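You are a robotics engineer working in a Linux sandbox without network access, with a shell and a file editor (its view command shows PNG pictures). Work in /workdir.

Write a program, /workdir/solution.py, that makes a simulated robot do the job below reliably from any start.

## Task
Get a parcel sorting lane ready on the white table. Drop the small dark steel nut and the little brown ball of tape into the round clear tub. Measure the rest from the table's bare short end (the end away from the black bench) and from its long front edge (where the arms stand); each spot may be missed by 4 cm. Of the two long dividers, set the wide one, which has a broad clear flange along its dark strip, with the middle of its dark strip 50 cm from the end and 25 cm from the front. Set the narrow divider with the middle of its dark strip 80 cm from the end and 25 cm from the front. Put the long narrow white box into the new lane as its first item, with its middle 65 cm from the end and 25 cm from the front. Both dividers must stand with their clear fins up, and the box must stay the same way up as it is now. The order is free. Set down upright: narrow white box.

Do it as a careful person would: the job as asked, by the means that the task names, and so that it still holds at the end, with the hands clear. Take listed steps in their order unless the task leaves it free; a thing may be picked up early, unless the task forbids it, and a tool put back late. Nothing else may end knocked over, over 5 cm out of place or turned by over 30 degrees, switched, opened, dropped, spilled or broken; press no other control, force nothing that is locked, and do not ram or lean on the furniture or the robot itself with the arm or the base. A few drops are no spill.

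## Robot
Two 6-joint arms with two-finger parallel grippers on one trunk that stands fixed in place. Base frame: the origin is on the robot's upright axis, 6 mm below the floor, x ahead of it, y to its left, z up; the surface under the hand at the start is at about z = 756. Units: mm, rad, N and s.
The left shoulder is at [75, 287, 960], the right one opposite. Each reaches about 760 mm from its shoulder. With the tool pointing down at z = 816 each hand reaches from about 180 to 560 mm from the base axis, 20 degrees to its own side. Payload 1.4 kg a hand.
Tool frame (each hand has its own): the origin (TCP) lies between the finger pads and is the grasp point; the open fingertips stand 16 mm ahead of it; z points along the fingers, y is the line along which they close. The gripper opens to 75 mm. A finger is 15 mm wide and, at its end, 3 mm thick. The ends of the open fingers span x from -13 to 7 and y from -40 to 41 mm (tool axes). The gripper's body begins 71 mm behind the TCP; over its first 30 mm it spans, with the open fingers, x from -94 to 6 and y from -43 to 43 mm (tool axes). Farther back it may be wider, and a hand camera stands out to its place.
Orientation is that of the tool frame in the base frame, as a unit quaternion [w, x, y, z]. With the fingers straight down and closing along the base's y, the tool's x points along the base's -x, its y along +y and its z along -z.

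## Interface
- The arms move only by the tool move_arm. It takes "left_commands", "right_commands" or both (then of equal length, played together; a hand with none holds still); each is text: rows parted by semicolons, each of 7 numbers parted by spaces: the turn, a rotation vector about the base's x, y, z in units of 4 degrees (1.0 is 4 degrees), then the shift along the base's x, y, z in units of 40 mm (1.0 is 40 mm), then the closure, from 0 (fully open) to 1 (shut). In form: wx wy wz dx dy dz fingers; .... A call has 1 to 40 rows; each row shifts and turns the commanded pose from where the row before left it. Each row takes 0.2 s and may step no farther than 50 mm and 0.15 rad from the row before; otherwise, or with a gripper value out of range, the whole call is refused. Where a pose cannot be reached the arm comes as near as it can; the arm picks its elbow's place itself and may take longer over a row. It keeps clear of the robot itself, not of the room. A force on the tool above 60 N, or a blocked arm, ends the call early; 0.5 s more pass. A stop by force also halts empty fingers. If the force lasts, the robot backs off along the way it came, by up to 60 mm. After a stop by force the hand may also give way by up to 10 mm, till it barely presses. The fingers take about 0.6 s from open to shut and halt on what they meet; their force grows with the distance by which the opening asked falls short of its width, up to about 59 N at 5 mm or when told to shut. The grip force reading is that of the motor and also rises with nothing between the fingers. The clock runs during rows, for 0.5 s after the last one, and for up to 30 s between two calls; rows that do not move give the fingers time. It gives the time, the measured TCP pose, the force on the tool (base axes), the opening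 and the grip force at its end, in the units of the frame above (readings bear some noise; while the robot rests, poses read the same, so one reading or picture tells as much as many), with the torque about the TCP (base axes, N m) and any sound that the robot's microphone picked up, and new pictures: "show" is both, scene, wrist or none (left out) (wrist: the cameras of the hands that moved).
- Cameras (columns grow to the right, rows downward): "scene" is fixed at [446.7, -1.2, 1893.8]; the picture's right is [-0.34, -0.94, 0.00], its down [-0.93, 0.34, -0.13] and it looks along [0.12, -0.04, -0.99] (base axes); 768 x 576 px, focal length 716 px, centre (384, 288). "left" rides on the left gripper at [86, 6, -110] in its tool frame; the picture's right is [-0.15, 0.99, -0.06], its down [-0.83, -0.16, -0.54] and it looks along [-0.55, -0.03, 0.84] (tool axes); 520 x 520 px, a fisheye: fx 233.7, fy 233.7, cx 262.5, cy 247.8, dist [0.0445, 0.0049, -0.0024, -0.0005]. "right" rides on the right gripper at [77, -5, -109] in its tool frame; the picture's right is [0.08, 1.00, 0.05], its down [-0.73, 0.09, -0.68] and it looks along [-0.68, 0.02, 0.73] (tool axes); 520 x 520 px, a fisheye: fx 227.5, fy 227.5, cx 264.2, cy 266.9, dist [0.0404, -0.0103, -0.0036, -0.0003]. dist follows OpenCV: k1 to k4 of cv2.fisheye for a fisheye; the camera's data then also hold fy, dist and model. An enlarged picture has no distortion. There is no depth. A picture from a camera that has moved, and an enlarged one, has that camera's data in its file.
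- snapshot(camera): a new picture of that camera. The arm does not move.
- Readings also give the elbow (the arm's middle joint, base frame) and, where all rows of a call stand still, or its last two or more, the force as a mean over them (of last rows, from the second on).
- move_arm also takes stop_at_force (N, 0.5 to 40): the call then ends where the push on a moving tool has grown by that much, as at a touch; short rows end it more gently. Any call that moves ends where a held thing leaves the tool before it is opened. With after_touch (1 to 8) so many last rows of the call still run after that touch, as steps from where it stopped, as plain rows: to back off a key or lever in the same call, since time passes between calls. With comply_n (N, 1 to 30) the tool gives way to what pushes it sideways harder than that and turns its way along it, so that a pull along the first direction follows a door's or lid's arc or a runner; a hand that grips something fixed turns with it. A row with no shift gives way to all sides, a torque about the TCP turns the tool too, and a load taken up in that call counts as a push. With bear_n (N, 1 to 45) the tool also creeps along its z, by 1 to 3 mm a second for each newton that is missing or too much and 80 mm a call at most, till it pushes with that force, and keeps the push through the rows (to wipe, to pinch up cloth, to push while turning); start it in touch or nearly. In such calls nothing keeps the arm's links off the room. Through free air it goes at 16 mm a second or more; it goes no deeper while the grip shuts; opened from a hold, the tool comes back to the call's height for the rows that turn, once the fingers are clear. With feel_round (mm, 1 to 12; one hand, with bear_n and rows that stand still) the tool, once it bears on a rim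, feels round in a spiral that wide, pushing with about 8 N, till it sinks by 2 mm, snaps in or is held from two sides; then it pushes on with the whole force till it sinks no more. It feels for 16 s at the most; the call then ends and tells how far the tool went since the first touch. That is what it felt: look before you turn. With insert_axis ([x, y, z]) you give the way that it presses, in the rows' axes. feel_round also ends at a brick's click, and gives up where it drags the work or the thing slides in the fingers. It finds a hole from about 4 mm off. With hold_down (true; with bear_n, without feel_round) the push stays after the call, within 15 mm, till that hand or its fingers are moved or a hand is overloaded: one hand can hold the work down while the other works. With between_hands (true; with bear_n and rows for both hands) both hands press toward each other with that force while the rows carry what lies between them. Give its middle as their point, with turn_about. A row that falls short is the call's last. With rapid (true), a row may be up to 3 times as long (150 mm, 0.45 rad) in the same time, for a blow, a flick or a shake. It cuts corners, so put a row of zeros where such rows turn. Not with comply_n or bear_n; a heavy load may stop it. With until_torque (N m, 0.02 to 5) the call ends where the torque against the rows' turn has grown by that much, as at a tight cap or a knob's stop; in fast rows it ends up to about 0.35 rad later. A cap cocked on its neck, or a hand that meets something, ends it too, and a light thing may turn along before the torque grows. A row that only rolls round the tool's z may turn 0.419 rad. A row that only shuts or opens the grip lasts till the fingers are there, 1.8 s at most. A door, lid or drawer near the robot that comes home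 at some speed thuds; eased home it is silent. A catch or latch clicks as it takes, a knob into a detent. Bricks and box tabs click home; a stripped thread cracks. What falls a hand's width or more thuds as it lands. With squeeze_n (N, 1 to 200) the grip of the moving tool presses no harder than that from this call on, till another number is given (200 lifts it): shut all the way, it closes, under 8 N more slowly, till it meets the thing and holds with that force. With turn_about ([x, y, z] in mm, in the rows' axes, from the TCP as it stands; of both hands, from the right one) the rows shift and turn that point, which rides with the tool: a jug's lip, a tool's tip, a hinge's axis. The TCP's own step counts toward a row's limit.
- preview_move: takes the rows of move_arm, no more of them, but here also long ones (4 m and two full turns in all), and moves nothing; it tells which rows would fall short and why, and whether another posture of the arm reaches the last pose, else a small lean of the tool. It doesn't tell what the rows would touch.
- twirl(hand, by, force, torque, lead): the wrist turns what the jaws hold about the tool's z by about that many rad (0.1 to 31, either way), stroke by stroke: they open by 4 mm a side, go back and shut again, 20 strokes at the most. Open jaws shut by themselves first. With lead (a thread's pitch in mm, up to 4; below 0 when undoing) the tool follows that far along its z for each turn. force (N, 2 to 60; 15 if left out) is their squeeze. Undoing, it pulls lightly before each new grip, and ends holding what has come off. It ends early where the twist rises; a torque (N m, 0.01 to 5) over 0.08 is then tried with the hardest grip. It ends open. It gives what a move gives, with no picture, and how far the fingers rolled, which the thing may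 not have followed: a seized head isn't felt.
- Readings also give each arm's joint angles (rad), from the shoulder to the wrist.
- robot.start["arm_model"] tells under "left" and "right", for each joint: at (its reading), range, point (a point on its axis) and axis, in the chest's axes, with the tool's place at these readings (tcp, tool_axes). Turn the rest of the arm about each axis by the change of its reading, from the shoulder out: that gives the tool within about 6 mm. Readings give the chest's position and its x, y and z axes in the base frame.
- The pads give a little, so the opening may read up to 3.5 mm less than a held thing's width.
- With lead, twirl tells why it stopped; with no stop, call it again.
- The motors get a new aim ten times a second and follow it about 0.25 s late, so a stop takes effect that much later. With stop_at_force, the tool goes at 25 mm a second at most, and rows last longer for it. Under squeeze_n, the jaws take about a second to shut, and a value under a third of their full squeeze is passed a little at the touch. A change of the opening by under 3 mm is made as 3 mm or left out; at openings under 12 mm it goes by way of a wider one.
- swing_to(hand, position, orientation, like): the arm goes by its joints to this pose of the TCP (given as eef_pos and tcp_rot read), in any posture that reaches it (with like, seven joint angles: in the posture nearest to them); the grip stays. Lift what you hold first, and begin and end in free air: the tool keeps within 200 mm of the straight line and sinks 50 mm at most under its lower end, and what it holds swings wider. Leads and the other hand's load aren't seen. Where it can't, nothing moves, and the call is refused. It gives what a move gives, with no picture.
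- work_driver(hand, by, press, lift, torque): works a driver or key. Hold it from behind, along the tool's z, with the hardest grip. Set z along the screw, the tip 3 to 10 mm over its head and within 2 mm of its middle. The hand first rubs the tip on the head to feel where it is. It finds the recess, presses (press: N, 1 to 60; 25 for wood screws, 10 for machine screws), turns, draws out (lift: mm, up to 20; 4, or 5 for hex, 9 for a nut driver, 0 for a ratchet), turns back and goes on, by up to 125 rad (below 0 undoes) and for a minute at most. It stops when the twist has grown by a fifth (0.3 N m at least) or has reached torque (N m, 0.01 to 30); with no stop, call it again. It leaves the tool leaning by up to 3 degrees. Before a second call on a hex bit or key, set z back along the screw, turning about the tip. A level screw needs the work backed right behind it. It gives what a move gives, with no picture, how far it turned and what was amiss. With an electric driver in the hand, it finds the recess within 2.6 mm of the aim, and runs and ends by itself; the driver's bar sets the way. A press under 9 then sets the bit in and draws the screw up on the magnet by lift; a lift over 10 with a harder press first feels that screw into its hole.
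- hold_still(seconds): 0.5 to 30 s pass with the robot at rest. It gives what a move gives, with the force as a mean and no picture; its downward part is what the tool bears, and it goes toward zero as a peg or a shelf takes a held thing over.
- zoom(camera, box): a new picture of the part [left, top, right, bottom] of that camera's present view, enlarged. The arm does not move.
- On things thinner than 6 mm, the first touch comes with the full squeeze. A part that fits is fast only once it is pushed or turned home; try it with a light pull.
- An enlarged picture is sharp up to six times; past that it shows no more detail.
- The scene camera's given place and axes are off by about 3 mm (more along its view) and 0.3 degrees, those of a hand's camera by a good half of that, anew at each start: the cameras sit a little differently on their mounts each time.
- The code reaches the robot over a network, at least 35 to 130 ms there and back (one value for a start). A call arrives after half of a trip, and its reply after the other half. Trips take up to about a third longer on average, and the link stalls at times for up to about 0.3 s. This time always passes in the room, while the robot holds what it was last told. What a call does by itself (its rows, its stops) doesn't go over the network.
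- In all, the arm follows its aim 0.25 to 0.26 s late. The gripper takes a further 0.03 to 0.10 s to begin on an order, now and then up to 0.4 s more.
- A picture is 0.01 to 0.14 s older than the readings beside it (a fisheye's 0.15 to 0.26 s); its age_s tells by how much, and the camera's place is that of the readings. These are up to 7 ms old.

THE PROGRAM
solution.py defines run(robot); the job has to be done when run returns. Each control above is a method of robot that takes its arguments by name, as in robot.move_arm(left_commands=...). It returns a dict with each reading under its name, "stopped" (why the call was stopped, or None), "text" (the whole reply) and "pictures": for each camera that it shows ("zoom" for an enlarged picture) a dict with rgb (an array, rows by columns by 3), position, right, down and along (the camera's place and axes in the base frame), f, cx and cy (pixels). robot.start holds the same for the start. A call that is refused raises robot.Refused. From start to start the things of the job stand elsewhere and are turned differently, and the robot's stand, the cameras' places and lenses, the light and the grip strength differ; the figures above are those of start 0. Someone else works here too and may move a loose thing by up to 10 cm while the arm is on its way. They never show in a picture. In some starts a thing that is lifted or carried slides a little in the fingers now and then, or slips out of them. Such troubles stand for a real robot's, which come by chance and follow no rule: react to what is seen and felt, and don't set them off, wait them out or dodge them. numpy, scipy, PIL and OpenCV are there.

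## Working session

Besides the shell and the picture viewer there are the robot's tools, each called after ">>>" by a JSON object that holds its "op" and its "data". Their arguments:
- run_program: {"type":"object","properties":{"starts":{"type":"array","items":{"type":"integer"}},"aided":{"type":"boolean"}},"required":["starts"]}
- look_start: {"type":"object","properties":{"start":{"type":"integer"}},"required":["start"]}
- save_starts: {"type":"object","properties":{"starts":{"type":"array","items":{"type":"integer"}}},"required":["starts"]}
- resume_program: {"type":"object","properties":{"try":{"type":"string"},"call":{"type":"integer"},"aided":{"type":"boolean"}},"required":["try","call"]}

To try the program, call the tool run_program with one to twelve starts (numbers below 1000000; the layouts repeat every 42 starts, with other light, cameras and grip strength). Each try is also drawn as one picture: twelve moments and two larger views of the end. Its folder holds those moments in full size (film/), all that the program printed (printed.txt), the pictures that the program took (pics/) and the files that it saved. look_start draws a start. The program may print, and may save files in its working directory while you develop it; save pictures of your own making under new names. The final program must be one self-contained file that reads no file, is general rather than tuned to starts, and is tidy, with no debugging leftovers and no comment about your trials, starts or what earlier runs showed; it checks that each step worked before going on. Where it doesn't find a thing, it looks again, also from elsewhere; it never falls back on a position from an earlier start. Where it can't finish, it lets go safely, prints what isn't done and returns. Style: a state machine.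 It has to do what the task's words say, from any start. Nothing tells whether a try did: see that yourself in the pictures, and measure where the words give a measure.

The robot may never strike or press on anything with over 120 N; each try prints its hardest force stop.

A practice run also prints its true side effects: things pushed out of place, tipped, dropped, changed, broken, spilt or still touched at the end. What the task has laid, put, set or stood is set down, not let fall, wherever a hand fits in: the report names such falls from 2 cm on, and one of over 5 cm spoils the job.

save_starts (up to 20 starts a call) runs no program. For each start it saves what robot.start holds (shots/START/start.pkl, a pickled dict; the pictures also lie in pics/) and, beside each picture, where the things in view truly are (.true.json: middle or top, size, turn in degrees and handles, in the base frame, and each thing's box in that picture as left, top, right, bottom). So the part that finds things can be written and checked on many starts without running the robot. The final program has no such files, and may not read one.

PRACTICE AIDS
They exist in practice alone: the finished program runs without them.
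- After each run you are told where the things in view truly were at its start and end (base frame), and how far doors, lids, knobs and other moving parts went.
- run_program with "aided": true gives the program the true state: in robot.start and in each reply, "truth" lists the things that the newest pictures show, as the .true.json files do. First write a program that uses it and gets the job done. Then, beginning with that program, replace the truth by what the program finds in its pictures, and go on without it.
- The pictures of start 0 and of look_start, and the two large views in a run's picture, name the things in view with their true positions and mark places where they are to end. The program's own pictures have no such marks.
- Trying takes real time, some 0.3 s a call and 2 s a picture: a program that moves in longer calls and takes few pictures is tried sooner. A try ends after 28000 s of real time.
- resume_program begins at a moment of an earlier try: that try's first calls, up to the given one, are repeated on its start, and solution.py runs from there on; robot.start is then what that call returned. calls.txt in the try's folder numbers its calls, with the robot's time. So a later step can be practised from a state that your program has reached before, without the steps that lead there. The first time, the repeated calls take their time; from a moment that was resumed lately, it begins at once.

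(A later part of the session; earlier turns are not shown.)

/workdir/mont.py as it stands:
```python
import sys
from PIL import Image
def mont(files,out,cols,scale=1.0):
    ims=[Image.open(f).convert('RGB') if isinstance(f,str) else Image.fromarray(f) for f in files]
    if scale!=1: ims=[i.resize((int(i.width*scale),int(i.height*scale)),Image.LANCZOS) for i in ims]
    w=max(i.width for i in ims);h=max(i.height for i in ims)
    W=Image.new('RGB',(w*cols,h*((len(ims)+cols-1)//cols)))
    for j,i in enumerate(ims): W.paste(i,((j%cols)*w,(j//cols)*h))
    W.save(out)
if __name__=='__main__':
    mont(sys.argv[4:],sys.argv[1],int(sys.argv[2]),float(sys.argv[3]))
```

```bash
cd /workdir && cat src/3_robot.py src/4_planning.py
```

```text
# ---------------------------------------------------------------- the robot

FULL_OPENING = 75.0
TIP_AHEAD = 16.0
TRAVEL_HEIGHT = 190.0


class Setback(Exception):
    """A step did not go as it should."""


def tool_frame(heading, lean=0.0, roll=0.0):
    """Fingers down, closing across the heading; lean swings them ahead, roll to the left."""
    upright = Rotation.from_euler("xy", [0, np.pi - lean])
    columns = (Rotation.from_euler("x", roll) * upright).as_matrix().T
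    return np.stack([turned(heading, *column) for column in columns], -1)


def hand_balls(opening):
    """Balls (x, y, z, radius) in the tool frame that fill out fingers, body, camera and wrist."""
    half = opening / 2
    one_side = [(-3, half, 8, 8), (-12, half + 4, -22, 16), (-8, half + 12, -56, 16),
                (-58, half + 12, -62, 16), (-18, 25, -95, 25), (-72, 25, -95, 25)]
    return np.array(one_side + [(x, -y, z, r) for x, y, z, r in one_side]
                    + [(40, 0, -115, 22), (84, 0, -120, 30), (-44, 0, -170, 45)], float)


class Hand:
    """One arm.  Its poses are true ones: the readings, put right by what the cameras found.

    The joints are soft, so every move is given as a step from where the tool is
    measured to be; repeating a move takes out what sag and friction have left.
    """

    def __init__(self, robot, side, readings):
        self.robot, self.side, self.readings = robot, side, readings
        self.sign = 1 if side == "left" else -1
        self.shoulder = np.array([60.0, 300.0 * self.sign, readings["chest position"][2]])
        self.shift = np.zeros(3)            # true place less read place
        self.wrist_errors = np.zeros(3)     # of pitch, yaw and roll
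        self.camera_shift = 0.0             # along the fingers' closing line
        self.asked_opening = FULL_OPENING

    def reading(self, name):
        return np.array(self.readings[f"{self.side}_{name}"], float)

    @property
    def opening(self):
        return float(self.reading("grip_width"))

    @property
    def read_frame(self):
        return Rotation.from_quat(np.roll(self.reading("tcp_rot"), -1)).as_matrix()

    @property
    def position(self):
        return self.reading("eef_pos") + self.shift

    @property
    def frame(self):
        axes = self.wrist_axes(self.position, self.read_frame)
        return rotation(axes @ self.wrist_errors) @ self.read_frame

    def azimuth(self, position):
        offset = position - self.shoulder
        return np.arctan2(offset[..., 1], offset[..., 0])

    def wrist(self, position, frame):
        return position - frame @ [44.0, 0.0, 166.2]

    def wrist_axes(self, position, frame):
        pitch = turned(self.azimuth(self.wrist(position, frame)), 0, 1)
        return np.stack([pitch, unit(np.cross(pitch, frame[..., 2])), frame[..., 2]], -1)

    def as_read(self, position, frame):
        error = self.wrist_axes(position, frame) @ self.wrist_errors
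        return position - self.shift, rotation(-error) @ frame

    def slack(self, position, frame):
        """How far these poses are from the arm's limits; a joint's degree counts as 3 mm."""
        position, frame = self.as_read(position, frame)
        pitch_axis, yaw_axis, roll_axis = np.moveaxis(self.wrist_axes(position, frame), -1, 0)
        outward, link = np.cross(pitch_axis, UP), np.cross(yaw_axis, pitch_axis)
        span = self.wrist(position, frame) - 74 * link - self.shoulder - 20 * outward
        upper, fore = 264.0, 252.3
        bend = np.arccos(np.clip((norm(span) ** 2 - upper ** 2 - fore ** 2)
                                 / (2 * upper * fore), -1, 1))
        shoulder = (np.arctan2(dot(span, outward), span[..., 2])
                    - np.arctan2(fore * np.sin(bend), upper + fore * np.cos(bend)))
        pitch = wrap(np.arctan2(dot(link, outward), link[..., 2]) - shoulder - bend - 0.24)
        yaw = np.arcsin(np.clip(dot(roll_axis, pitch_axis), -1, 1))
        roll = np.arccos(np.clip(dot(yaw_axis, frame[..., 0]), -1, 1))
        joints = np.min([1.536 - abs(pitch), 1.2 - abs(yaw), 2.059 - roll, 2.5 - bend], axis=0)
        return np.min([upper + fore - 1 - norm(span), dot(span, outward) - 110,
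                       3 * joints / DEG], axis=0)

    def eased(self, position, frame):
        """A pose in free air, drawn in or leant outward as far as the arm needs."""
        draws, leans = np.array(list(product(range(0, 100, 8), range(0, 32, 4))), float).T
        azimuth = self.azimuth(position)
        positions = position - turned(azimuth, draws)
        frames = rotation(turned(azimuth, 0, -leans * DEG)) @ frame
        lack = np.maximum(8 - self.slack(positions, frames), 0)
        best = np.argmin(20 * lack + draws + 6 * leans)
        return positions[best], frames[best]

    def send(self, steps, **options):
        closure = 1 - self.asked_opening / FULL_OPENING
        rows = [" ".join(f"{value:.5f}" for value in (*turn / (4 * DEG), *shift / 40, closure))
                for turn, shift in steps]
        for first in range(0, len(rows), 40):
            options[f"{self.side}_commands"] = "; ".join(rows[first:first + 40])
            reply = self.robot.move_arm(**options)
            self.readings.update(reply)
            if reply["stopped"]:
                raise Setback(f"the {self.side} arm was stopped: {reply['stopped']}")

    def follow(self, poses, pace=25.0):
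        """Move through the poses, at most pace mm a row."""
        steps = []
        position, frame = self.reading("eef_pos"), self.read_frame
        for pose in poses:
            next_position, next_frame = self.as_read(*pose)
            turn, shift = rotation_vector(next_frame @ frame.T), next_position - position
            count = int(max(norm(shift), 320 * norm(turn)) / pace) + 1
            steps += [(turn / count, shift / count)] * count
            position, frame = next_position, next_frame
        self.send(steps + [np.zeros((2, 3))])

    def nudge(self, shift, pace=10.0):
        count = int(norm(shift) / pace) + 1
        self.send([(np.zeros(3), shift / count)] * count + [np.zeros((2, 3))])

    def settle(self, position, frame, across=3.0, within=5.0, tries=4, pace=20.0):
        """Move to a pose till it is met, most closely along the fingers' closing line."""
        for _ in range(tries):
            self.follow([(position, frame)], pace)
            miss = position - self.position
            if (abs(miss @ frame[:, 1]) < across and norm(miss) < within
                    and norm(rotation_vector(frame @ self.frame.T)) < 2.5 * DEG):
                break

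    def travel(self, position, frame, height):
        """Rise to a height, swing round the shoulder, and stop there, over the position."""
        start = self.eased(np.r_[self.position[:2], max(self.position[2], height)], self.frame)
        end = self.eased(np.r_[position[:2], max(position[2], height)], frame)
        if self.position[2] < height - 30:
            self.follow([start], 30)
        first, last = self.azimuth(start[0]), self.azimuth(end[0])
        back = rotation((first - last) * UP)
        shift = back @ (end[0] - self.shoulder) - (start[0] - self.shoulder)
        level = tool_frame(first)
        tilts = [rotation_vector(start[1] @ level.T), rotation_vector(back @ end[1] @ level.T)]
        poses = []
        for part in np.linspace(0, 1, 9)[1:]:
            swing = rotation(part * (last - first) * UP)
            tilt = rotation((1 - part) * tilts[0] + part * tilts[1])
            poses.append(self.eased(self.shoulder + swing @ (start[0] - self.shoulder + part * shift),
                                    swing @ tilt @ level))
        self.follow(poses, 45)

    def touch_down(self, height):
        """Go down by small steps till the tool, or what it holds, rests: at about that height.

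        Friction alone can hold the arm for a step or two, so an early stall has to last longer.
        """
        pressed = 0.0
        while pressed < (9 if self.position[2] < height + 2 else 18):
            before = self.position[2]
            if before < height - 25:
                raise Setback("there is nothing to rest on")
            self.nudge(-5 * UP)
            sunk = before - self.position[2]
            pressed = 5 - sunk + (pressed if sunk < 2 else 0)
        self.nudge((pressed + 1) * UP)

    def set_fingers(self, opening, squeeze=200):
        self.asked_opening = min(opening, FULL_OPENING)
        self.send([np.zeros((2, 3))] * 3, squeeze_n=squeeze)

    def look(self):
        """A picture from this hand's camera, with the hand itself masked."""
        view = View(self.robot.snapshot(camera=self.side)["pictures"][self.side])
        position, frame = self.position, self.frame
        correction = frame @ self.read_frame.T
        view.origin = position + correction @ (view.origin - self.reading("eef_pos"))
        view.axes = correction @ view.axes
        if not self.camera_shift and self.opening > FULL_OPENING - 5:
            self.camera_shift = self.measure_camera_shift(view)
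        view.origin += self.camera_shift * frame[:, 1]
        depths = np.linspace(TIP_AHEAD, -75, 8)
        backs, thicknesses = np.linspace(-10, -85, 8), np.linspace(3, 34, 8)
        for sign in (1, -1):
            finger = [(x, sign * (self.opening / 2 + y), z)
                      for z, back, thickness in zip(depths, backs, thicknesses)
                      for x, y in product((7, back), (0, thickness))]
            view.hide(position + np.array(finger) @ frame.T, 3)
        body = np.array(list(product((-94, 6), range(-75, 76, 25), (-66, -200))))
        view.hide(position + body @ frame.T, 3)
        return view

    def measure_camera_shift(self, view):
        """How far the camera sits off its given place, by the open fingers' inner edges."""
        position, frame = self.position, self.frame
        edge = np.linspace([-12, self.opening / 2, 8], [-36, self.opening / 2, -22], 12)

        def model(x):
            sides = [(edge + [0, x[1], 0]) * [1, sign, 1] - [0, x[0], 0] for sign in (1, -1)]
            return joined([(position + side @ frame.T, sign * np.gradient(side, axis=0) @ frame.T)
                           for side, sign in zip(sides, (-1, 1))])

        fit = fit_edges(view, BRIGHT, model, [0, 0], [3, 3], (9, 4, 3))
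        return fit.values[0] if fit.support > 0.9 else 0.0

    def calibrate(self, view, edges):
        """Find the readings' errors from a picture of edges whose places are known."""
        position, axes = self.position, self.wrist_axes(self.position, self.frame)

        def model(x):
            turn = rotation(axes @ x[:3])
            return position + (edges[0] - position - x[3:]) @ turn, edges[1] @ turn

        tone, errors = BRIGHT - 0.5 * WARM, np.arange(-10, 11, 2) * DEG
        guesses = best_guesses(view, tone, model, product(*[errors] * 3, *[[0]] * 3), 3.0, 6)
        fit = max((fit_edges(view, tone, model, guess, [0.1] * 3 + [6] * 3, (12, 7, 4, 2.5))
                   for guess in guesses), key=lambda fit: fit.matched.sum())
        if fit.support < 0.65 or fit.matched.sum() < 60:
            return False
        self.wrist_errors += fit.values[:3]
        self.shift += fit.values[3:]
        return True

    def hide_in(self, view):
        """Mask this arm in another camera's picture."""
        position, frame, elbow = self.position, self.frame, self.reading("elbow")
        wrist = position - frame @ [44, 0, 240]
        view.hide([self.shoulder - 60 * UP, elbow], 62)
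        view.hide([elbow, wrist, (elbow + wrist) / 2 + 40 * UP], 62)
        view.hide([wrist, position - frame @ [44, 0, 150]], 102)
        for *centre, radius in hand_balls(self.opening):
            view.hide([position + frame @ centre, position - frame @ [20, 0, 130]], radius + 18)


# ---------------------------------------------------------------- planning

OPENINGS = {NUT: 42.0, WAD: 60.0, WIDE: 44.0, NARROW: 44.0, BOX: FULL_OPENING}
LOW_LIFT, HIGH_LIFT = 22.0, 72.0
FIN_GRIP_HEIGHT = 32.0
BOX_GRIP_DEPTH = 14.0
HOVER = 55.0


def plate_obstacle(table):
    """The robot's shoulder plate, as if it stood on the table."""
    length, width, _ = PLATE[1] - PLATE[0]
    level = table.corner[2]
    return Thing("plate", np.r_[PLATE.mean(0)[:2], level], 0.0, length, width, PLATE[1, 2] - level)


def drawn_back(position, frame, rise=HOVER):
    """The pose, drawn back along the fingers till it is so much higher."""
    return position + frame[:, 2] * rise / frame[2, 2], frame


def room_at(points, obstacles):
    return np.min([obstacle.distance(points) for obstacle in obstacles], axis=0)


def hand_room(position, frame, opening, obstacles):
    balls = hand_balls(opening)
    return (room_at(position + balls[:, :3] @ frame.T, obstacles) - balls[:, 3]).min()


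def tightness(room, ample):
    """0 with ample room, 1 with none, and more with an overlap."""
    return (np.maximum(ample - room, 0) / ample) ** 2


def best_reach(hand, points, opening, obstacles):
    """(cost, position, frame) of the easiest way to have the fingertips at one of the points."""
    options = []
    for (rank, point), swing, lean in product(enumerate(points), range(-90, 91, 15), range(0, 46, 5)):
        frame = tool_frame(hand.azimuth(point) + swing * DEG, lean * DEG)
        position = point - frame @ [-1, 0, TIP_AHEAD - 3]
        cost = (0.04 * rank + abs(swing) / 500 + (lean / 45) ** 2
                + 1.5 * tightness(hand.slack(position, frame), 30)
                + 2 * tightness(hand_room(position, frame, opening, obstacles), 25))
        options.append((cost, position, frame))
    return min(options, key=lambda option: option[0])


@dataclass
class Grasp:
    """A hold on a divider's fin or across the box."""
    hand: Hand
    turn: float         # of the hand's heading against the thing: 0 or pi
    back: float         # from the thing's middle, against the heading
    lean: float
    roll: float

    def effort(self, thing):
        """What it costs to hold the thing so, as mm of path."""
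        return (300 + (self.lean / DEG) ** 2 / 8 + 40 * abs(self.roll / DEG)
                + 400 * (self.back / (45 if thing.name == BOX else 120)) ** 2)

    def pose(self, thing):
        if thing.name == BOX:
            left, up = 0.0, thing.height - BOX_GRIP_DEPTH
        else:
            left, up = -thing.width / 2 - FIN_GAP[thing.name], FIN_GRIP_HEIGHT
        return (thing.point(-self.back * np.cos(self.turn), left, up),
                tool_frame(thing.yaw + self.turn, self.lean, self.roll))


def all_grasps(hands, thing):
    if thing.name == BOX:
        backs, rolls = (-20, 0, 20, 40), (0, -8, 8, -15, 15, -22, 22)
    else:
        backs, rolls = (-80, -40, 0, 40, 80, 120), (0,)
    return [Grasp(hand, turn, back, lean * DEG, roll * DEG) for hand, turn, back, lean, roll
            in product(hands, (0, np.pi), backs, (0, 15, 28), rolls)]


@dataclass
class Carry:
    """One hold on a thing, and the places that it goes through, from the first to the last."""
    grasp: Grasp
    places: list
    lifts: np.ndarray


class Planner:
    """Finds the way of one thing over the table, on a grid of places and turns round it."""
    STEP, TURN, CELL = 16.0, 6 * DEG, 4.0

    def __init__(self, table, hands, thing, others, lift):
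        self.table, self.thing, self.lift = table, thing, lift
        self.plate = plate_obstacle(table)
        self.obstacles = [*others, self.plate]
        self.charts = {}
        origin = table.measure(thing.centre)
        self.axes = [start + self.STEP * np.arange(min(round((low - start) / self.STEP), 0),
                                                   max(round((high - start) / self.STEP), 0) + 1)
                     for start, low, high in zip(origin, (440, 70), (1120, 470))]
        self.axes.append(thing.yaw + np.arange(0, 2 * np.pi - 0.01, self.TURN))
        self.shape = tuple(len(axis) for axis in self.axes)
        from_end, from_front, yaw = (values.ravel() for values in np.meshgrid(*self.axes, indexing="ij"))
        self.places = replace(thing, centre=table.point(from_end, from_front), yaw=yaw)
        self.start = self.node_of(thing)
        ahead, left = thing.footprint()
        foot = np.c_[ahead, left, 0 * ahead, 0 * ahead][::2]
        self.ground_room = self.room_for(foot, others)
        self.room = self.room_for(foot + [0, 0, lift, 0], others)
        self.plate_room = self.room_for(foot, [self.plate])
        self.headroom = PLATE[0, 2] - table.corner[2] - thing.height
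        if lift > LOW_LIFT or self.headroom < 5:
            self.room = np.minimum(self.room, self.plate_room)
        self.grasps = all_grasps(hands, thing)

    def place(self, nodes):
        return replace(self.thing, centre=self.places.centre[nodes], yaw=self.places.yaw[nodes])

    def way_from(self, place):
        return np.hypot(norm(self.places.centre - place.centre),
                        wrap(self.places.yaw - place.yaw) * self.thing.length / 3)

    def node_of(self, place):
        return int(self.way_from(place).argmin())

    def room_for(self, balls, obstacles):
        """The room round balls (ahead, left, up, radius) that ride with the thing, at each node."""
        room = np.full(self.shape, np.inf)
        for ahead, left, up, radius in balls:
            height = 8 * round(up / 8)
            key = (height, *(obstacle.name for obstacle in obstacles))
            if key not in self.charts:
                points = self.table.point(np.arange(0, 1700, self.CELL)[:, None],
                                          np.arange(-500, 1100, self.CELL), height)
                self.charts[key] = room_at(points, obstacles)
            inward, along, _ = turned(self.axes[2] - self.table.yaw, ahead, left).T
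            rows = np.rint((self.axes[0][:, None, None] + along) / self.CELL).astype(int)
            columns = np.rint((self.axes[1][:, None] + inward + 500) / self.CELL).astype(int)
            room = np.minimum(room, self.charts[key][rows, columns] - radius)
        return room.ravel()

    def strain(self, grasp, place):
        """What it costs to take or leave the thing at this place; infinite if it can't be done."""
        pose = grasp.pose(place)
        slack = grasp.hand.slack(*pose)
        if slack < 4 or grasp.hand.slack(*drawn_back(*pose)) < 4:
            return np.inf
        room = hand_room(*pose, OPENINGS[place.name], self.obstacles)
        return 400 * (tightness(slack, 35) + tightness(room, 20)) if room > 0 else np.inf

    def suited(self, places, count):
        """The best grasps that work at each of the places, with their costs."""
        options = []
        for grasp in self.grasps:
            cost = grasp.effort(self.thing)
            for place in places:
                cost += self.strain(grasp, place) if cost < np.inf else 0
            if cost < np.inf:
                options.append((cost, grasp))
        chosen = []
        for cost, grasp in sorted(options, key=lambda option: option[0]):
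            if sum(other.hand is grasp.hand and other.turn == grasp.turn for _, other in chosen) < count:
                chosen.append((cost, grasp))
        return chosen

    def weights(self, grasp, passable):
        """The cost of a mm of path at each node, held so; infinite where it can't go."""
        weights = np.where(passable, 1 + 6 * tightness(self.room, 45) + 4 * (self.plate_room < 10), np.inf)
        if grasp is None:
            return weights
        position, frame = grasp.pose(replace(self.thing, centre=self.lift / 2 * UP, yaw=0.0))
        balls = hand_balls(self.thing.width if self.thing.name == BOX else 0.0)
        balls[:, :3] = position + balls[:, :3] @ frame.T
        room = self.room_for(balls, self.obstacles)
        near = norm((self.places.centre - grasp.hand.shoulder)[:, :2]) < 640 + abs(grasp.back)
        nodes = np.flatnonzero(passable & near & (room > 0))
        slack = np.zeros(len(room))
        slack[nodes] = grasp.hand.slack(*grasp.pose(self.place(nodes))) if len(nodes) else 0
        return np.where(slack > 0, weights + 6 * tightness(room, 35) + 3 * tightness(slack, 30), np.inf)

    def routes(self, weights, end_costs):
        """The least cost from each node to an end, and the next node on that way."""
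        count = len(weights)
        index = np.pad(np.arange(count).reshape(self.shape), ((1, 1), (1, 1), (0, 0)),
                       constant_values=count)
        weights = np.r_[weights, np.inf]
        nodes = np.flatnonzero(weights < np.inf)
        ends = nodes[end_costs[nodes] < np.inf]
        links = [(np.full(len(ends), count), ends, end_costs[ends] + 1)]
        sizes = np.array([self.STEP, self.STEP, self.TURN * self.thing.length / 3])
        for step in list(product((-1, 0, 1), repeat=3))[14:]:
            beside = np.roll(index, step, (0, 1, 2))[1:-1, 1:-1].ravel()[nodes]
            costs = (weights[nodes] + weights[beside]) / 2 * norm(sizes * step)
            links.append((nodes[costs < np.inf], beside[costs < np.inf], costs[costs < np.inf]))
        rows, columns, costs = map(np.concatenate, zip(*links))
        graph = coo_matrix((costs, (rows, columns)), shape=(count + 1, count + 1)).tocsr()
        totals, following = dijkstra(graph, False, count, return_predecessors=True)
        return totals[:-1], following

    def plan(self, goals, holds):
        """The first Carry toward one of the goals (cost, place), in so many holds at most."""
        ends = {self.node_of(place): (cost, place)
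                for cost, place in sorted(goals, key=lambda goal: -goal[0])}
        end_costs = np.full(len(self.room), np.inf)
        end_costs[list(ends)] = [cost for cost, _ in ends.values()]
        # Near a tight start or goal, the thing may be as close to others as it is there.
        needed = np.min([self.room[node] - 3 + 0.15 * self.way_from(self.place(node))
                         for node in (self.start, *ends)], axis=0)
        passable = self.room > np.minimum(needed, 14)
        if self.routes(self.weights(None, passable), end_costs)[0][self.start] == np.inf:
            return None
        for _ in range(holds):
            best = min(self.carries(passable, end_costs, ends), key=lambda option: option[0],
                       default=None)
            if best is not None:
                return best[1]
            end_costs, ends = self.relay_costs(passable, end_costs, ends), {}
        return None

    def carries(self, passable, end_costs, ends):
        """(cost, Carry) for the likeliest grasps that get the thing to an end in one hold."""
        options = [option for _, place in ends.values() for option in self.suited([self.thing, place], 2)]
        tried = []
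        for cost, grasp in options if ends else self.suited([self.thing], 3):
            if any(grasp is other for other in tried):
                continue
            tried.append(grasp)
            totals, following = self.routes(self.weights(grasp, passable), end_costs)
            if totals[self.start] == np.inf:
                continue
            nodes = [self.start]
            while following[nodes[-1]] < len(totals):
                nodes.append(following[nodes[-1]])
            places = [self.place(node) for node in nodes]
            if ends:
                places[max(len(places) - 1, 1):] = [ends[nodes[-1]][1]]
            lifts = np.minimum(self.lift, max(self.headroom - 10, 4) + self.plate_room[nodes].clip(0))
            if self.headroom < 5:
                lifts[:] = self.lift
            yield cost + totals[self.start], Carry(grasp, places, np.resize(lifts, len(places)))

    def relay_costs(self, passable, end_costs, ends):
        """What is left to do from each node, were the thing set down there for another hold."""
        relay = np.full(len(end_costs), np.inf)
        for _, place in ends.values():
            for cost, grasp in self.suited([place], 2):
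                weights = self.weights(grasp, passable)
                relay = np.minimum(relay, cost + 200 * weights + self.routes(weights, end_costs)[0])
        relay[(self.ground_room < 20) | (self.way_from(self.thing) < 30)] = np.inf
        return relay


def goals_for(table, thing, obstacles, spot, play):
    """(cost, place) of the best place near a spot, for each way round, along the table's end."""
    goals = []
    ahead, left = thing.footprint()
    offsets = np.linspace(-play, play, 9)
    for yaw in (table.yaw, table.yaw + np.pi):
        options = []
        for along, inward in product(offsets, offsets):
            place = replace(thing, centre=table.point(spot[0] + along, spot[1] + inward), yaw=yaw)
            room = room_at(place.point(ahead, left, LOW_LIFT), obstacles).min()
            if room > -15 and np.hypot(along, inward) <= play:
                options.append((along ** 2 + inward ** 2 + 1200 * tightness(room, 16), place))
        goals += sorted(options, key=lambda option: option[0])[:1]
    return goals
```

```bash
cd /workdir && cat src/5_job.py; cat debug.py build.sh ed.py vw.py
```

```text
# ---------------------------------------------------------------- the job

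SQUEEZES = {NUT: 20, WAD: 10, WIDE: 200, NARROW: 200, BOX: 10}
HELD_WIDTHS = {NUT: (4, 20), WAD: (8, 44), WIDE: (1, 7), NARROW: (1, 7), BOX: (48, 71)}
PLAY = 22.0                 # how far off its spot a thing may be planned, to clear another
PARKING = [(875, 390), (875, 430), (830, 390), (800, 110)]  # for a divider that is in the way
TRIES = 8                   # holds on one thing


class State(Enum):
    LOCATE = auto()
    CALIBRATE = auto()
    SURVEY = auto()
    SEARCH = auto()
    CHOOSE = auto()
    PINCH = auto()
    DROP = auto()
    GRASP = auto()
    CARRY = auto()
    SET_DOWN = auto()
    RECOVER = auto()
    FINISH = auto()
    END = auto()


class Job:
    """Each state is the method of its name, which returns the next state."""

    def __init__(self, robot):
        self.robot = robot
        readings = dict(robot.start)
        self.hands = [Hand(robot, side, readings) for side in ("left", "right")]
        self.table = Table(TABLE_HEIGHT_GUESS * UP, 0.0)
        self.end_found = False
        self.things, self.planned_miss = {}, {}
        self.dropped, self.in_tub = set(), set()
        self.tries = dict.fromkeys([NUT, WAD, WIDE, BOX, NARROW], 0)
        self.searches = self.setbacks = 0
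        self.name = self.hand = self.pose = self.plan = None    # of the step under way
        self.holding = False

    def run(self):
        state = State.LOCATE
        while state is not State.END:
            try:
                state = getattr(self, state.name.lower())()
            except (Setback, self.robot.Refused) as trouble:
                print(f"{state.name}: {trouble}")
                self.setbacks += 1
                state = State.RECOVER if self.setbacks < 30 else State.FINISH

    # ---- looking

    @property
    def level(self):
        return self.table.corner[2]

    def others(self, name):
        return [thing for thing in self.things.values() if thing.name != name]

    def mask_robot(self, view, hands):
        view.hide(np.array(list(product(*PLATE.T))), 6)
        view.hide([[0, 0, 0], [0, 0, 1700]], 55)
        for hand in hands:
            hand.hide_in(view)
        return view

    def overview(self):
        picture = self.robot.snapshot(camera="scene")["pictures"]["scene"]
        return self.mask_robot(View(picture), self.hands)

    def park(self, hand):
        """Swing an arm aside, out of the other's way and the scene camera's."""
        azimuth = hand.sign * (88 * DEG + max(hand.sign * self.table.yaw, 0))
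        position = np.r_[hand.shoulder[:2], self.level] + turned(azimuth, 235, 0, TRAVEL_HEIGHT + 20)
        if norm(position - hand.position) > 40:
            hand.travel(position, tool_frame(azimuth), position[2])

    def look_down(self, hand, point):
        """A picture by a hand's camera from high over a point, or as near to it as the arm gets."""
        azimuth = hand.azimuth(point)
        radius = np.clip(norm((point - hand.shoulder)[:2]), 260, 440)
        position = np.r_[hand.shoulder[:2], self.level] + turned(azimuth, radius, 0, TRAVEL_HEIGHT)
        heading = azimuth + np.clip(self.table.yaw - azimuth, -0.6, 0.6)
        hand.travel(position, tool_frame(heading, 12 * DEG), position[2])
        view = hand.look()
        for y in np.arange(PLATE[0, 1], PLATE[1, 1], 61):
            view.hide(list(product(PLATE[:, 0], (y, y + 61), PLATE[:, 2])), 10)
        return view

    def locate(self):
        """Find the table's long edges and the dividers, against which the arms are measured."""
        view = self.mask_robot(View(self.robot.start["pictures"]["scene"]), self.hands)
        self.table = find_long_edges(view, self.level) or self.table
        for hand in self.hands:
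            self.park(hand)
        for _ in range(3):
            view = self.overview()
            table = find_long_edges(view, self.level)
            dividers = find_dividers(view, table) if table else []
            if dividers:
                self.table, self.things = table, {thing.name: thing for thing in dividers}
                self.scene_camera = view.origin
                self.find_missing(view)
                return State.CALIBRATE
        return State.FINISH

    def find_end(self, view):
        start = min(self.table.measure(thing.centre)[0] for thing in self.things.values()
                    if thing.name in FLANGE)
        table = find_bare_end(view, self.table, start - 150)
        self.table, self.end_found = table or self.table, table is not None

    def calibrate(self):
        """Let each hand's camera see what the scene camera saw; that also tells the table's height."""
        middle = (self.things[WIDE].centre + self.things[NARROW].centre) / 2
        edges = joined([self.table.edges(middle)] + [thing.edges() for thing in self.things.values()
                                                     if thing.name in (WIDE, NARROW, TUB)])
        for hand in self.hands:
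            for aside, from_front in ((150, 130), (40, 260), (260, 200)):
                point = self.table.point(self.table.measure(middle)[0] + hand.sign * aside, from_front)
                if hand.calibrate(self.look_down(hand, point), edges):
                    break
            else:
                print(f"The {hand.side} arm's readings could not be checked.")
            self.park(hand)
        # All that was found slides along the scene camera's rays to the table's true height.
        rise = -np.mean([hand.shift[2] for hand in self.hands])
        part = rise / (self.scene_camera[2] - self.level)
        self.table.corner += part * (self.scene_camera - self.table.corner)
        for thing in self.things.values():
            thing.centre += part * (self.scene_camera - thing.centre)
        for hand in self.hands:
            hand.shift += part * (self.scene_camera - middle)
        return State.SURVEY

    def missing(self):
        return [name for name in SHAPES if name not in self.things and name not in self.in_tub]

    def find_missing(self, view):
        if not self.end_found:
            self.find_end(view)
        if {WIDE, NARROW} & set(self.missing()):
            self.things.update((thing.name, thing) for thing in find_dividers(view, self.table))
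        for name, finder in ((BOX, find_box), (TUB, find_tub)):
            if name in self.missing() and (thing := finder(view, self.table, self.others(name))):
                self.things[name] = thing
        for name in (WAD, NUT):
            if name not in self.missing():
                continue
            points = patch(self.table.point(600, 300), self.table.yaw, 620, 1220, 1.5)
            thing = find_small(view, name, points, 1.5, self.others(TUB))
            tub = self.things.get(TUB)
            if tub and not thing and name in self.dropped:
                thing = find_spot(view, Thing(name, tub.centre, 0.0, *SHAPES[name]), tub.width / 2)
            if tub and thing and tub.distance(thing.centre) < 0:
                self.in_tub.add(name)
            elif thing:
                self.things[name] = thing

    def survey(self):
        """With both arms aside, see where everything is now."""
        for hand in self.hands:
            self.park(hand)
        view = self.overview()
        self.things = {name: found for name, thing in self.things.items()
                       if (found := find_again(view, thing))}
        self.find_missing(view)
        return State.SEARCH if (self.missing() or not self.end_found) and self.searches < 3 else State.CHOOSE

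    def search(self):
        """Look for what is missing with the hands' cameras, from several places."""
        print("Looking for:", ", ".join(self.missing()) or "the table's end")
        self.searches += 1
        for hand in self.hands[::-1]:
            for swing in (0, -35, 35):
                if self.missing() or not self.end_found:
                    point = hand.shoulder + turned(self.table.yaw + swing * DEG, 480 - 60 * self.searches)
                    self.find_missing(self.look_down(hand, point))
            self.park(hand)
        return State.CHOOSE

    def expect_unmoved(self, things):
        view = self.overview()
        for thing in things:
            found = find_again(view, thing)
            if found is None or norm(found.centre - thing.centre) > 12:
                raise Setback(f"the {thing.name} is not where it was")

    # ---- deciding

    def miss(self, thing):
        return norm(self.table.measure(thing.centre) - SPOTS[thing.name])

    def is_done(self, name, allowed=None):
        if name not in SPOTS:
            return name in self.in_tub
        allowed = allowed or max(ALLOWED_MISS / 2, min(self.planned_miss.get(name, 0), PLAY) + 6)
        return (name in self.things and self.end_found and self.miss(self.things[name]) < allowed
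                and abs(wrap(self.things[name].yaw - self.table.yaw, np.pi)) < 8 * DEG)

    def choose(self):
        for self.name in self.tries:
            if self.is_done(self.name) or self.name not in self.things or self.tries[self.name] >= TRIES:
                continue
            if self.name in SPOTS and self.end_found and (plan := self.plan_for(self.name)):
                self.tries[self.name] += 1
                self.plan, self.hand, self.name = plan, plan.grasp.hand, plan.places[0].name
                self.planned_miss[self.name] = self.miss(plan.places[-1])
                return State.GRASP
            if self.name not in SPOTS and TUB in self.things:
                self.tries[self.name] += 1
                self.hand = min(self.hands, key=lambda hand: self.pinch_pose(hand)[0] + self.drop_pose(hand)[0])
                return State.PINCH
        return State.FINISH

    def pinch_pose(self, hand):
        return best_reach(hand, [self.things[self.name].point(up=4)], OPENINGS[self.name],
                          self.others(self.name) + [plate_obstacle(self.table)])

    def drop_pose(self, hand):
        tub = self.things[TUB]
        return best_reach(hand, tub.point(up=np.arange(30, 100, 10.0)), SHAPES[self.name][0] + 15,
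                          self.others(self.name) + [plate_obstacle(self.table)])

    def route(self, thing, others, spot, lift, choosy=True):
        goals = goals_for(self.table, thing, others, spot, PLAY)
        if choosy:
            goals = [goal for goal in goals if goal[0] < min(cost for cost, _ in goals) + 700]
        return Planner(self.table, self.hands, thing, others, lift).plan(goals, 2) if goals else None

    def plan_for(self, name):
        """The next carry toward a thing's spot: low if it can be, after making way if need be."""
        thing, others = self.things[name], self.others(name)
        return (self.route(thing, others, SPOTS[name], LOW_LIFT) or self.make_way(thing)
                or self.route(thing, others, SPOTS[name], HIGH_LIFT)
                or self.route(thing, others, SPOTS[name], LOW_LIFT, choosy=False))

    def make_way(self, thing):
        """A carry of the narrow divider that lets the box pass its end."""
        if thing.name != BOX or NARROW not in self.things or self.tries[BOX] > 3:
            return None
        rest = [other for other in self.others(BOX) if other.name != NARROW]
        for spot in PARKING:
            plan = self.route(self.things[NARROW], self.others(NARROW), spot, LOW_LIFT)
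            if plan and self.route(thing, rest + plan.places[-1:], SPOTS[BOX], LOW_LIFT):
                return plan
        return None

    # ---- the nut and the ball of tape

    def approach(self, position, frame):
        """Come over a pose, see that nothing has been moved meanwhile, and go down to it."""
        self.hand.asked_opening = OPENINGS[self.name]
        self.hand.travel(position, frame, self.level + TRAVEL_HEIGHT)
        if self.tries[self.name] < TRIES - 3:
            self.expect_unmoved(self.things.values())
        self.hand.settle(position, frame, tries=2)

    def sight(self, reach):
        """Set the arm's readings right by where its camera sees the small thing."""
        thing = self.things[self.name]
        seen = find_spot(self.hand.look(), thing, reach)
        if seen is None:
            raise Setback(f"the hand's camera does not see the {self.name}")
        self.hand.shift += thing.centre - seen.centre

    def pinch(self):
        hand = self.hand
        print(f"Picking up the {self.name} with the {hand.side} hand.")
        _, position, frame = self.pinch_pose(hand)
        self.approach(*drawn_back(position, frame))
        self.sight(35)
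        for _ in range(3):
            hand.settle(position + 30 * UP, frame, tries=3)
            hand.follow([(position + 8 * UP, frame)], 10)
            hand.follow([(position, frame)], 5)
            hand.touch_down(position[2])
            tips = np.array(list(product((-7, 7), (-hand.opening / 2, hand.opening / 2), [TIP_AHEAD])))
            error = self.level - (hand.position + tips @ hand.frame.T)[:, 2].min()
            if abs(error) > 15:
                raise Setback("the fingers came down on something")
            hand.shift[2] += error
            self.sight(20)
            if norm((hand.position - position)[:2] @ frame[:2, :2] / [4, 8]) < 1:
                break
        self.close_fingers()
        hand.follow([drawn_back(hand.position, hand.frame)], 15)
        del self.things[self.name]
        return State.DROP

    def close_fingers(self):
        self.hand.set_fingers(0, SQUEEZES[self.name])
        for _ in range(2):
            if self.hand.opening > HELD_WIDTHS[self.name][1]:   # the fingertips may drag
                self.hand.nudge(3 * UP)
                self.hand.set_fingers(0, SQUEEZES[self.name])
        self.holding = True
        self.expect_held()

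    def expect_held(self):
        least, most = HELD_WIDTHS[self.name]
        if not least < self.hand.opening < most:
            raise Setback(f"the fingers, {self.hand.opening:.1f} mm apart, do not hold the {self.name}")

    def drop(self):
        hand = self.hand
        for _ in range(3):
            tub = self.things[TUB]
            _, position, frame = self.drop_pose(hand)
            hand.travel(position, frame, self.level + tub.height + 65)
            self.expect_held()
            if find_close(hand.look(), tub):
                break
            self.park(hand)
            found = find_tub(self.overview(), self.table, self.others(TUB))
            if found is None:
                raise Setback("the tub is not to be seen")
            self.things[TUB] = found
        else:
            _, position, frame = self.drop_pose(hand)
            hand.travel(position, frame, self.level + TRAVEL_HEIGHT)
        hand.follow([hand.eased(np.r_[position[:2], self.level + tub.height + 40], frame)], 15)
        hand.settle(position, frame, across=6, within=8, tries=2, pace=12)
        self.dropped.add(self.name)
        self.expect_held()
        hand.set_fingers(hand.opening + 16)
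        self.holding = False
        hand.follow([hand.eased(hand.position + 90 * UP, frame)], 20)
        return State.SURVEY

    # ---- the dividers and the box

    def grasp(self):
        hand, thing = self.hand, self.things[self.name]
        print(f"Taking the {self.name} with the {hand.side} hand.")
        self.approach(*drawn_back(*self.plan.grasp.pose(thing)))
        for _ in range(3):
            seen = find_close(hand.look(), thing)
            if seen is None:
                raise Setback(f"the hand's camera does not see the {self.name}")
            error = thing.centre - seen.centre
            hand.shift += error * [1, 1, self.name != BOX]
            height = thing.height - error[2] * (self.name == BOX)
            thing = replace(thing, yaw=seen.yaw, height=height)
            position, frame = self.plan.grasp.pose(thing)
            across = 1.0 if self.name == BOX else 2.5
            hand.settle(*drawn_back(position, frame, 42), across=across, tries=6, pace=12)
            if norm(error) < 8 or self.name != BOX:
                break
        hand.follow([drawn_back(position, frame, 18)], 8)
        hand.follow([(position, frame)], 8)
        if hand.position[2] > position[2] + 14:
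            raise Setback(f"the fingers came down on the {self.name}")
        hand.settle(position, frame, across=2, within=4, tries=2, pace=8)
        self.close_fingers()
        self.things[self.name] = thing
        self.pose = hand.position, hand.frame
        return State.CARRY

    def held_pose(self, place, lift):
        """The tool's pose that has the held thing at a place, so far over the table."""
        start = self.plan.places[0]
        turn = rotation((place.yaw - start.yaw) * UP)
        return place.centre + turn @ (self.pose[0] - start.centre) + lift * UP, turn @ self.pose[1]

    def carry(self):
        hand, places = self.hand, self.plan.places
        places[0] = self.things[self.name]
        poses = [self.held_pose(place, lift) for place, lift in zip(places, self.plan.lifts)]
        hand.settle(*poses[0], across=5, within=6, pace=10)
        for first in range(1, len(poses), 5):
            self.expect_held()
            self.things[self.name] = places[first]
            hand.follow(poses[first:first + 5], 24)
        self.things[self.name] = places[-1]
        hand.settle(*poses[-1], across=3, within=5, tries=3, pace=10)
        self.expect_held()
        return State.SET_DOWN

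    def set_down(self):
        position, frame = self.held_pose(self.things[self.name], 0)
        self.hand.follow([(position - 4 * UP, frame)], 6)
        self.hand.touch_down(position[2])
        self.let_go()
        return State.SURVEY

    def let_go(self):
        hand = self.hand
        hand.set_fingers(OPENINGS[self.name], SQUEEZES[self.name])
        self.holding = False
        hand.follow([drawn_back(hand.position, hand.frame, HOVER + 15)], 12)

    # ---- when something has gone wrong, and at the end

    def recover(self):
        """Set down what is held, free the fingers, and look at everything again."""
        hand = self.hand
        if self.holding:
            self.holding = False
            if hand.opening > 1:
                rest = self.level + TIP_AHEAD + 8
                if self.name in SPOTS:
                    rest = self.plan.grasp.pose(self.things[self.name])[0][2]
                hand.nudge(min(rest - hand.position[2], 0) * UP - 10 * UP)
                hand.touch_down(rest)
            hand.set_fingers(OPENINGS[self.name], SQUEEZES[self.name])
        if hand and hand.position[2] < self.level + 130:
            hand.follow([drawn_back(hand.position, hand.frame, HOVER + 20)], 12)
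        return State.SURVEY if self.things else State.LOCATE

    def finish(self):
        for name in self.tries:
            where = ""
            if name in SPOTS and name in self.things and self.end_found:
                where = f", {self.miss(self.things[name]):.0f} mm from its spot"
            print(f"{name}: {'done' if self.is_done(name, ALLOWED_MISS) else 'NOT DONE'}{where}")
        return State.END


def run(robot):
    Job(robot).run()


import time as _t
np.set_printoptions(suppress=True, linewidth=200, precision=1)
_LOG = []
def _d(*a):
    _LOG.append(' '.join(str(x) for x in a))
_print = print
def print(*a):
    _d('>>', *a)
    if not str(a[0]).startswith(('Taking', 'Picking')) and ': done' not in str(a[0]): _print(*a)
def _wrap(owner, name, after):
    f = owner[name] if isinstance(owner, dict) else getattr(owner, name)
    def g(*a, **k):
        r = f(*a, **k); after(r, *a, **k); return r
    owner.__setitem__(name, g) if isinstance(owner, dict) else setattr(owner, name, g)
_FITS = []
_VIEWS = []
_wrap(globals(), 'fit_edges', lambda r, *a, **k: _FITS.append(r))
def _sup(n): return [f'{f.matched.sum()}/{f.seen.sum()}' for f in _FITS[-n:]]
def _keep(tag, view, *a):
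    v = dict(view.__dict__); v['log'] = cv2.imencode('.png', (np.exp(v['log']) - 8).round().astype(np.uint8))[1]; v['hidden'] = cv2.imencode('.png', v['hidden'])[1]
    _VIEWS.append((tag, v, [dict(x.__dict__) if hasattr(x, '__dict__') else x for x in a])); return f'[v{len(_VIEWS)-1}]'
_wrap(Hand, 'follow', lambda r, h, poses, *a, **k: _d('   follow', h.side[0], len(poses), poses[-1][0], 'err', h.position - poses[-1][0], rotation_vector(h.frame @ poses[-1][1].T) / DEG, 'w', h.opening, 'F', h.reading('force'), 'REACH' if 'reach' in h.readings['text'] else ''))
_wrap(Hand, 'nudge', lambda r, h, s, *a, **k: _d('   nudge', s[2], h.position, 'F', h.reading('force')))
_wrap(Hand, 'set_fingers', lambda r, h, o, *a, **k: _d('   fingers', o, '->', h.opening, h.reading('finger_force'), h.position))
_wrap(Hand, 'calibrate', lambda r, h, v, e: _d('  calib', h.side, r, h.wrist_errors / DEG, h.shift, _sup(6), _keep('calib', v, e, h.position, h.frame)))
_wrap(Hand, 'measure_camera_shift', lambda r, h, v: _d('  camshift', _FITS[-1].values, _sup(1)))
_wrap(globals(), 'find_close', lambda r, v, t: _d('  close', t.name, None if r is None else (r.centre - t.centre, round((r.yaw - t.yaw) / DEG, 1), round(r.width, 1)), _sup(3), _keep('close', v, t)))
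_wrap(globals(), 'find_spot', lambda r, v, t, reach: v.fisheye is not None and _d('  spot', t.name, None if r is None else r.centre - t.centre, _keep('spot', v, t, reach)))
_wrap(globals(), 'find_again', lambda r, v, t: (r is None or norm(r.centre - t.centre) > 6) and _d('  again', t.name, None if r is None else r.centre - t.centre, _sup(1), _keep('again', v, t)))
def _state(j):
    return ' '.join(f"{n[:5]}{j.table.measure(t.centre).round()}{wrap(t.yaw - j.table.yaw) / DEG:.0f}" for n, t in j.things.items()) + f' tub:{sorted(j.in_tub)}'
_wrap(Job, 'survey', lambda r, j: _d(' survey', j.hands[0].readings['time_s'], _state(j)))
_wrap(Job, 'calibrate', lambda r, j: _d(' table', j.table.corner, round(j.table.yaw / DEG, 2), round(j.table.depth), j.end_found))
def _chosen(r, j):
    if r is State.GRASP:
        g = j.plan.grasp; _d(' plan', j.name, g.hand.side, 'turn', round(g.turn), 'back', g.back, 'lean', round(g.lean / DEG), 'roll', round(g.roll / DEG), 'n', len(j.plan.places), 'to', j.table.measure(j.plan.places[-1].centre), 'lift', j.plan.lifts.min(), j.plan.lifts.max())
_wrap(Job, 'choose', _chosen)
def run(robot):
    import pickle, traceback
    t0 = _t.process_time()
    j = Job(robot)
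    try: j.run()
    except Exception: print(traceback.format_exc()[-700:])
    _print(_state(j), list(j.tries.values()), f'cpu {_t.process_time() - t0:.0f}')
    open('log.txt', 'w').write('\n'.join(_LOG).replace('np.float64', '').replace('array', '') + '\n')
    pickle.dump(_VIEWS, open('views.pkl', 'wb'))
cat src/[0-9]_*.py > clean.py; if [ "$1" = final ]; then cp clean.py solution.py; else cat clean.py debug.py > solution.py; fi
def edit(f,*pairs):
    import glob
    f=glob.glob(f'src/{f}_*')[0] if isinstance(f,int) else f
    s=open(f).read()
    for a,b in zip(pairs[::2],pairs[1::2]):
        if isinstance(a,tuple):
            i=s.index(a[0]); j=s.index(a[1],i) if a[1] else len(s); s=s[:i]+b+s[j:]
        else:
            assert s.count(a)>=1,('NOT FOUND',a[:70]); s=s.replace(a,b)
    open(f,'w').write(s)
import sys,pickle,glob
from clean import *
from fake import shade
from mont import mont
np.set_printoptions(suppress=True,linewidth=200,precision=1)
_C={}
def rundir(r): return sorted(glob.glob(f'runs/*_start{r}'))[-1] if '_' not in str(r) else 'runs/'+r.replace('_','_start')
def views(r):
    if r not in _C: _C[r]=pickle.load(open(rundir(r)+'/views.pkl','rb'))
    return _C[r]
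def load(r,k):
    tag,d,a=views(r)[k]; v=View.__new__(View); v.__dict__.update(d)
    v.log=np.log(cv2.imdecode(d['log'],1).astype(np.float32)+8); v.hidden=cv2.imdecode(d['hidden'],0)
    return tag,v,[Thing(**x) if isinstance(x,dict) else x for x in a]
def dots(im,v,P,c,s=1):
    for p in v.project(P): cv2.circle(im,tuple(int(round(x*s)) for x in p),1,c,-1)
def show(r,k):
    tag,v,a=load(r,k); im=shade(v); im=(im*(135/np.percentile(im,70))).clip(0,255).astype(np.uint8)
    if tag=='calib': dots(im,v,a[0][0],(255,255,0)); return im
    t=a[0]; f={'close':find_close,'again':find_again,'spot':find_spot}[tag](v,*a)
    if t.name in (NUT,WAD):
        dots(im,v,t.centre[None],(255,255,0))
        if f: dots(im,v,f.centre[None],(0,255,0))
        return cv2.resize(cv2.getRectSubPix(im,(173,173),tuple(v.project(t.centre))),(520,520),interpolation=cv2.INTER_CUBIC)
    dots(im,v,t.edges()[0],(255,255,0))
    if f: dots(im,v,f.edges()[0],(0,255,0))
    return im if tag=='close' else cv2.resize(cv2.getRectSubPix(im,(346,346),tuple(v.project(t.centre))),(520,520))
if __name__=='__main__':
    A=[a.split(':') for a in sys.argv[1:]]
    mont([show(r,int(k)) for r,ks in A for k in ks.split(',')],'view/a.png',3,0.8)
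```

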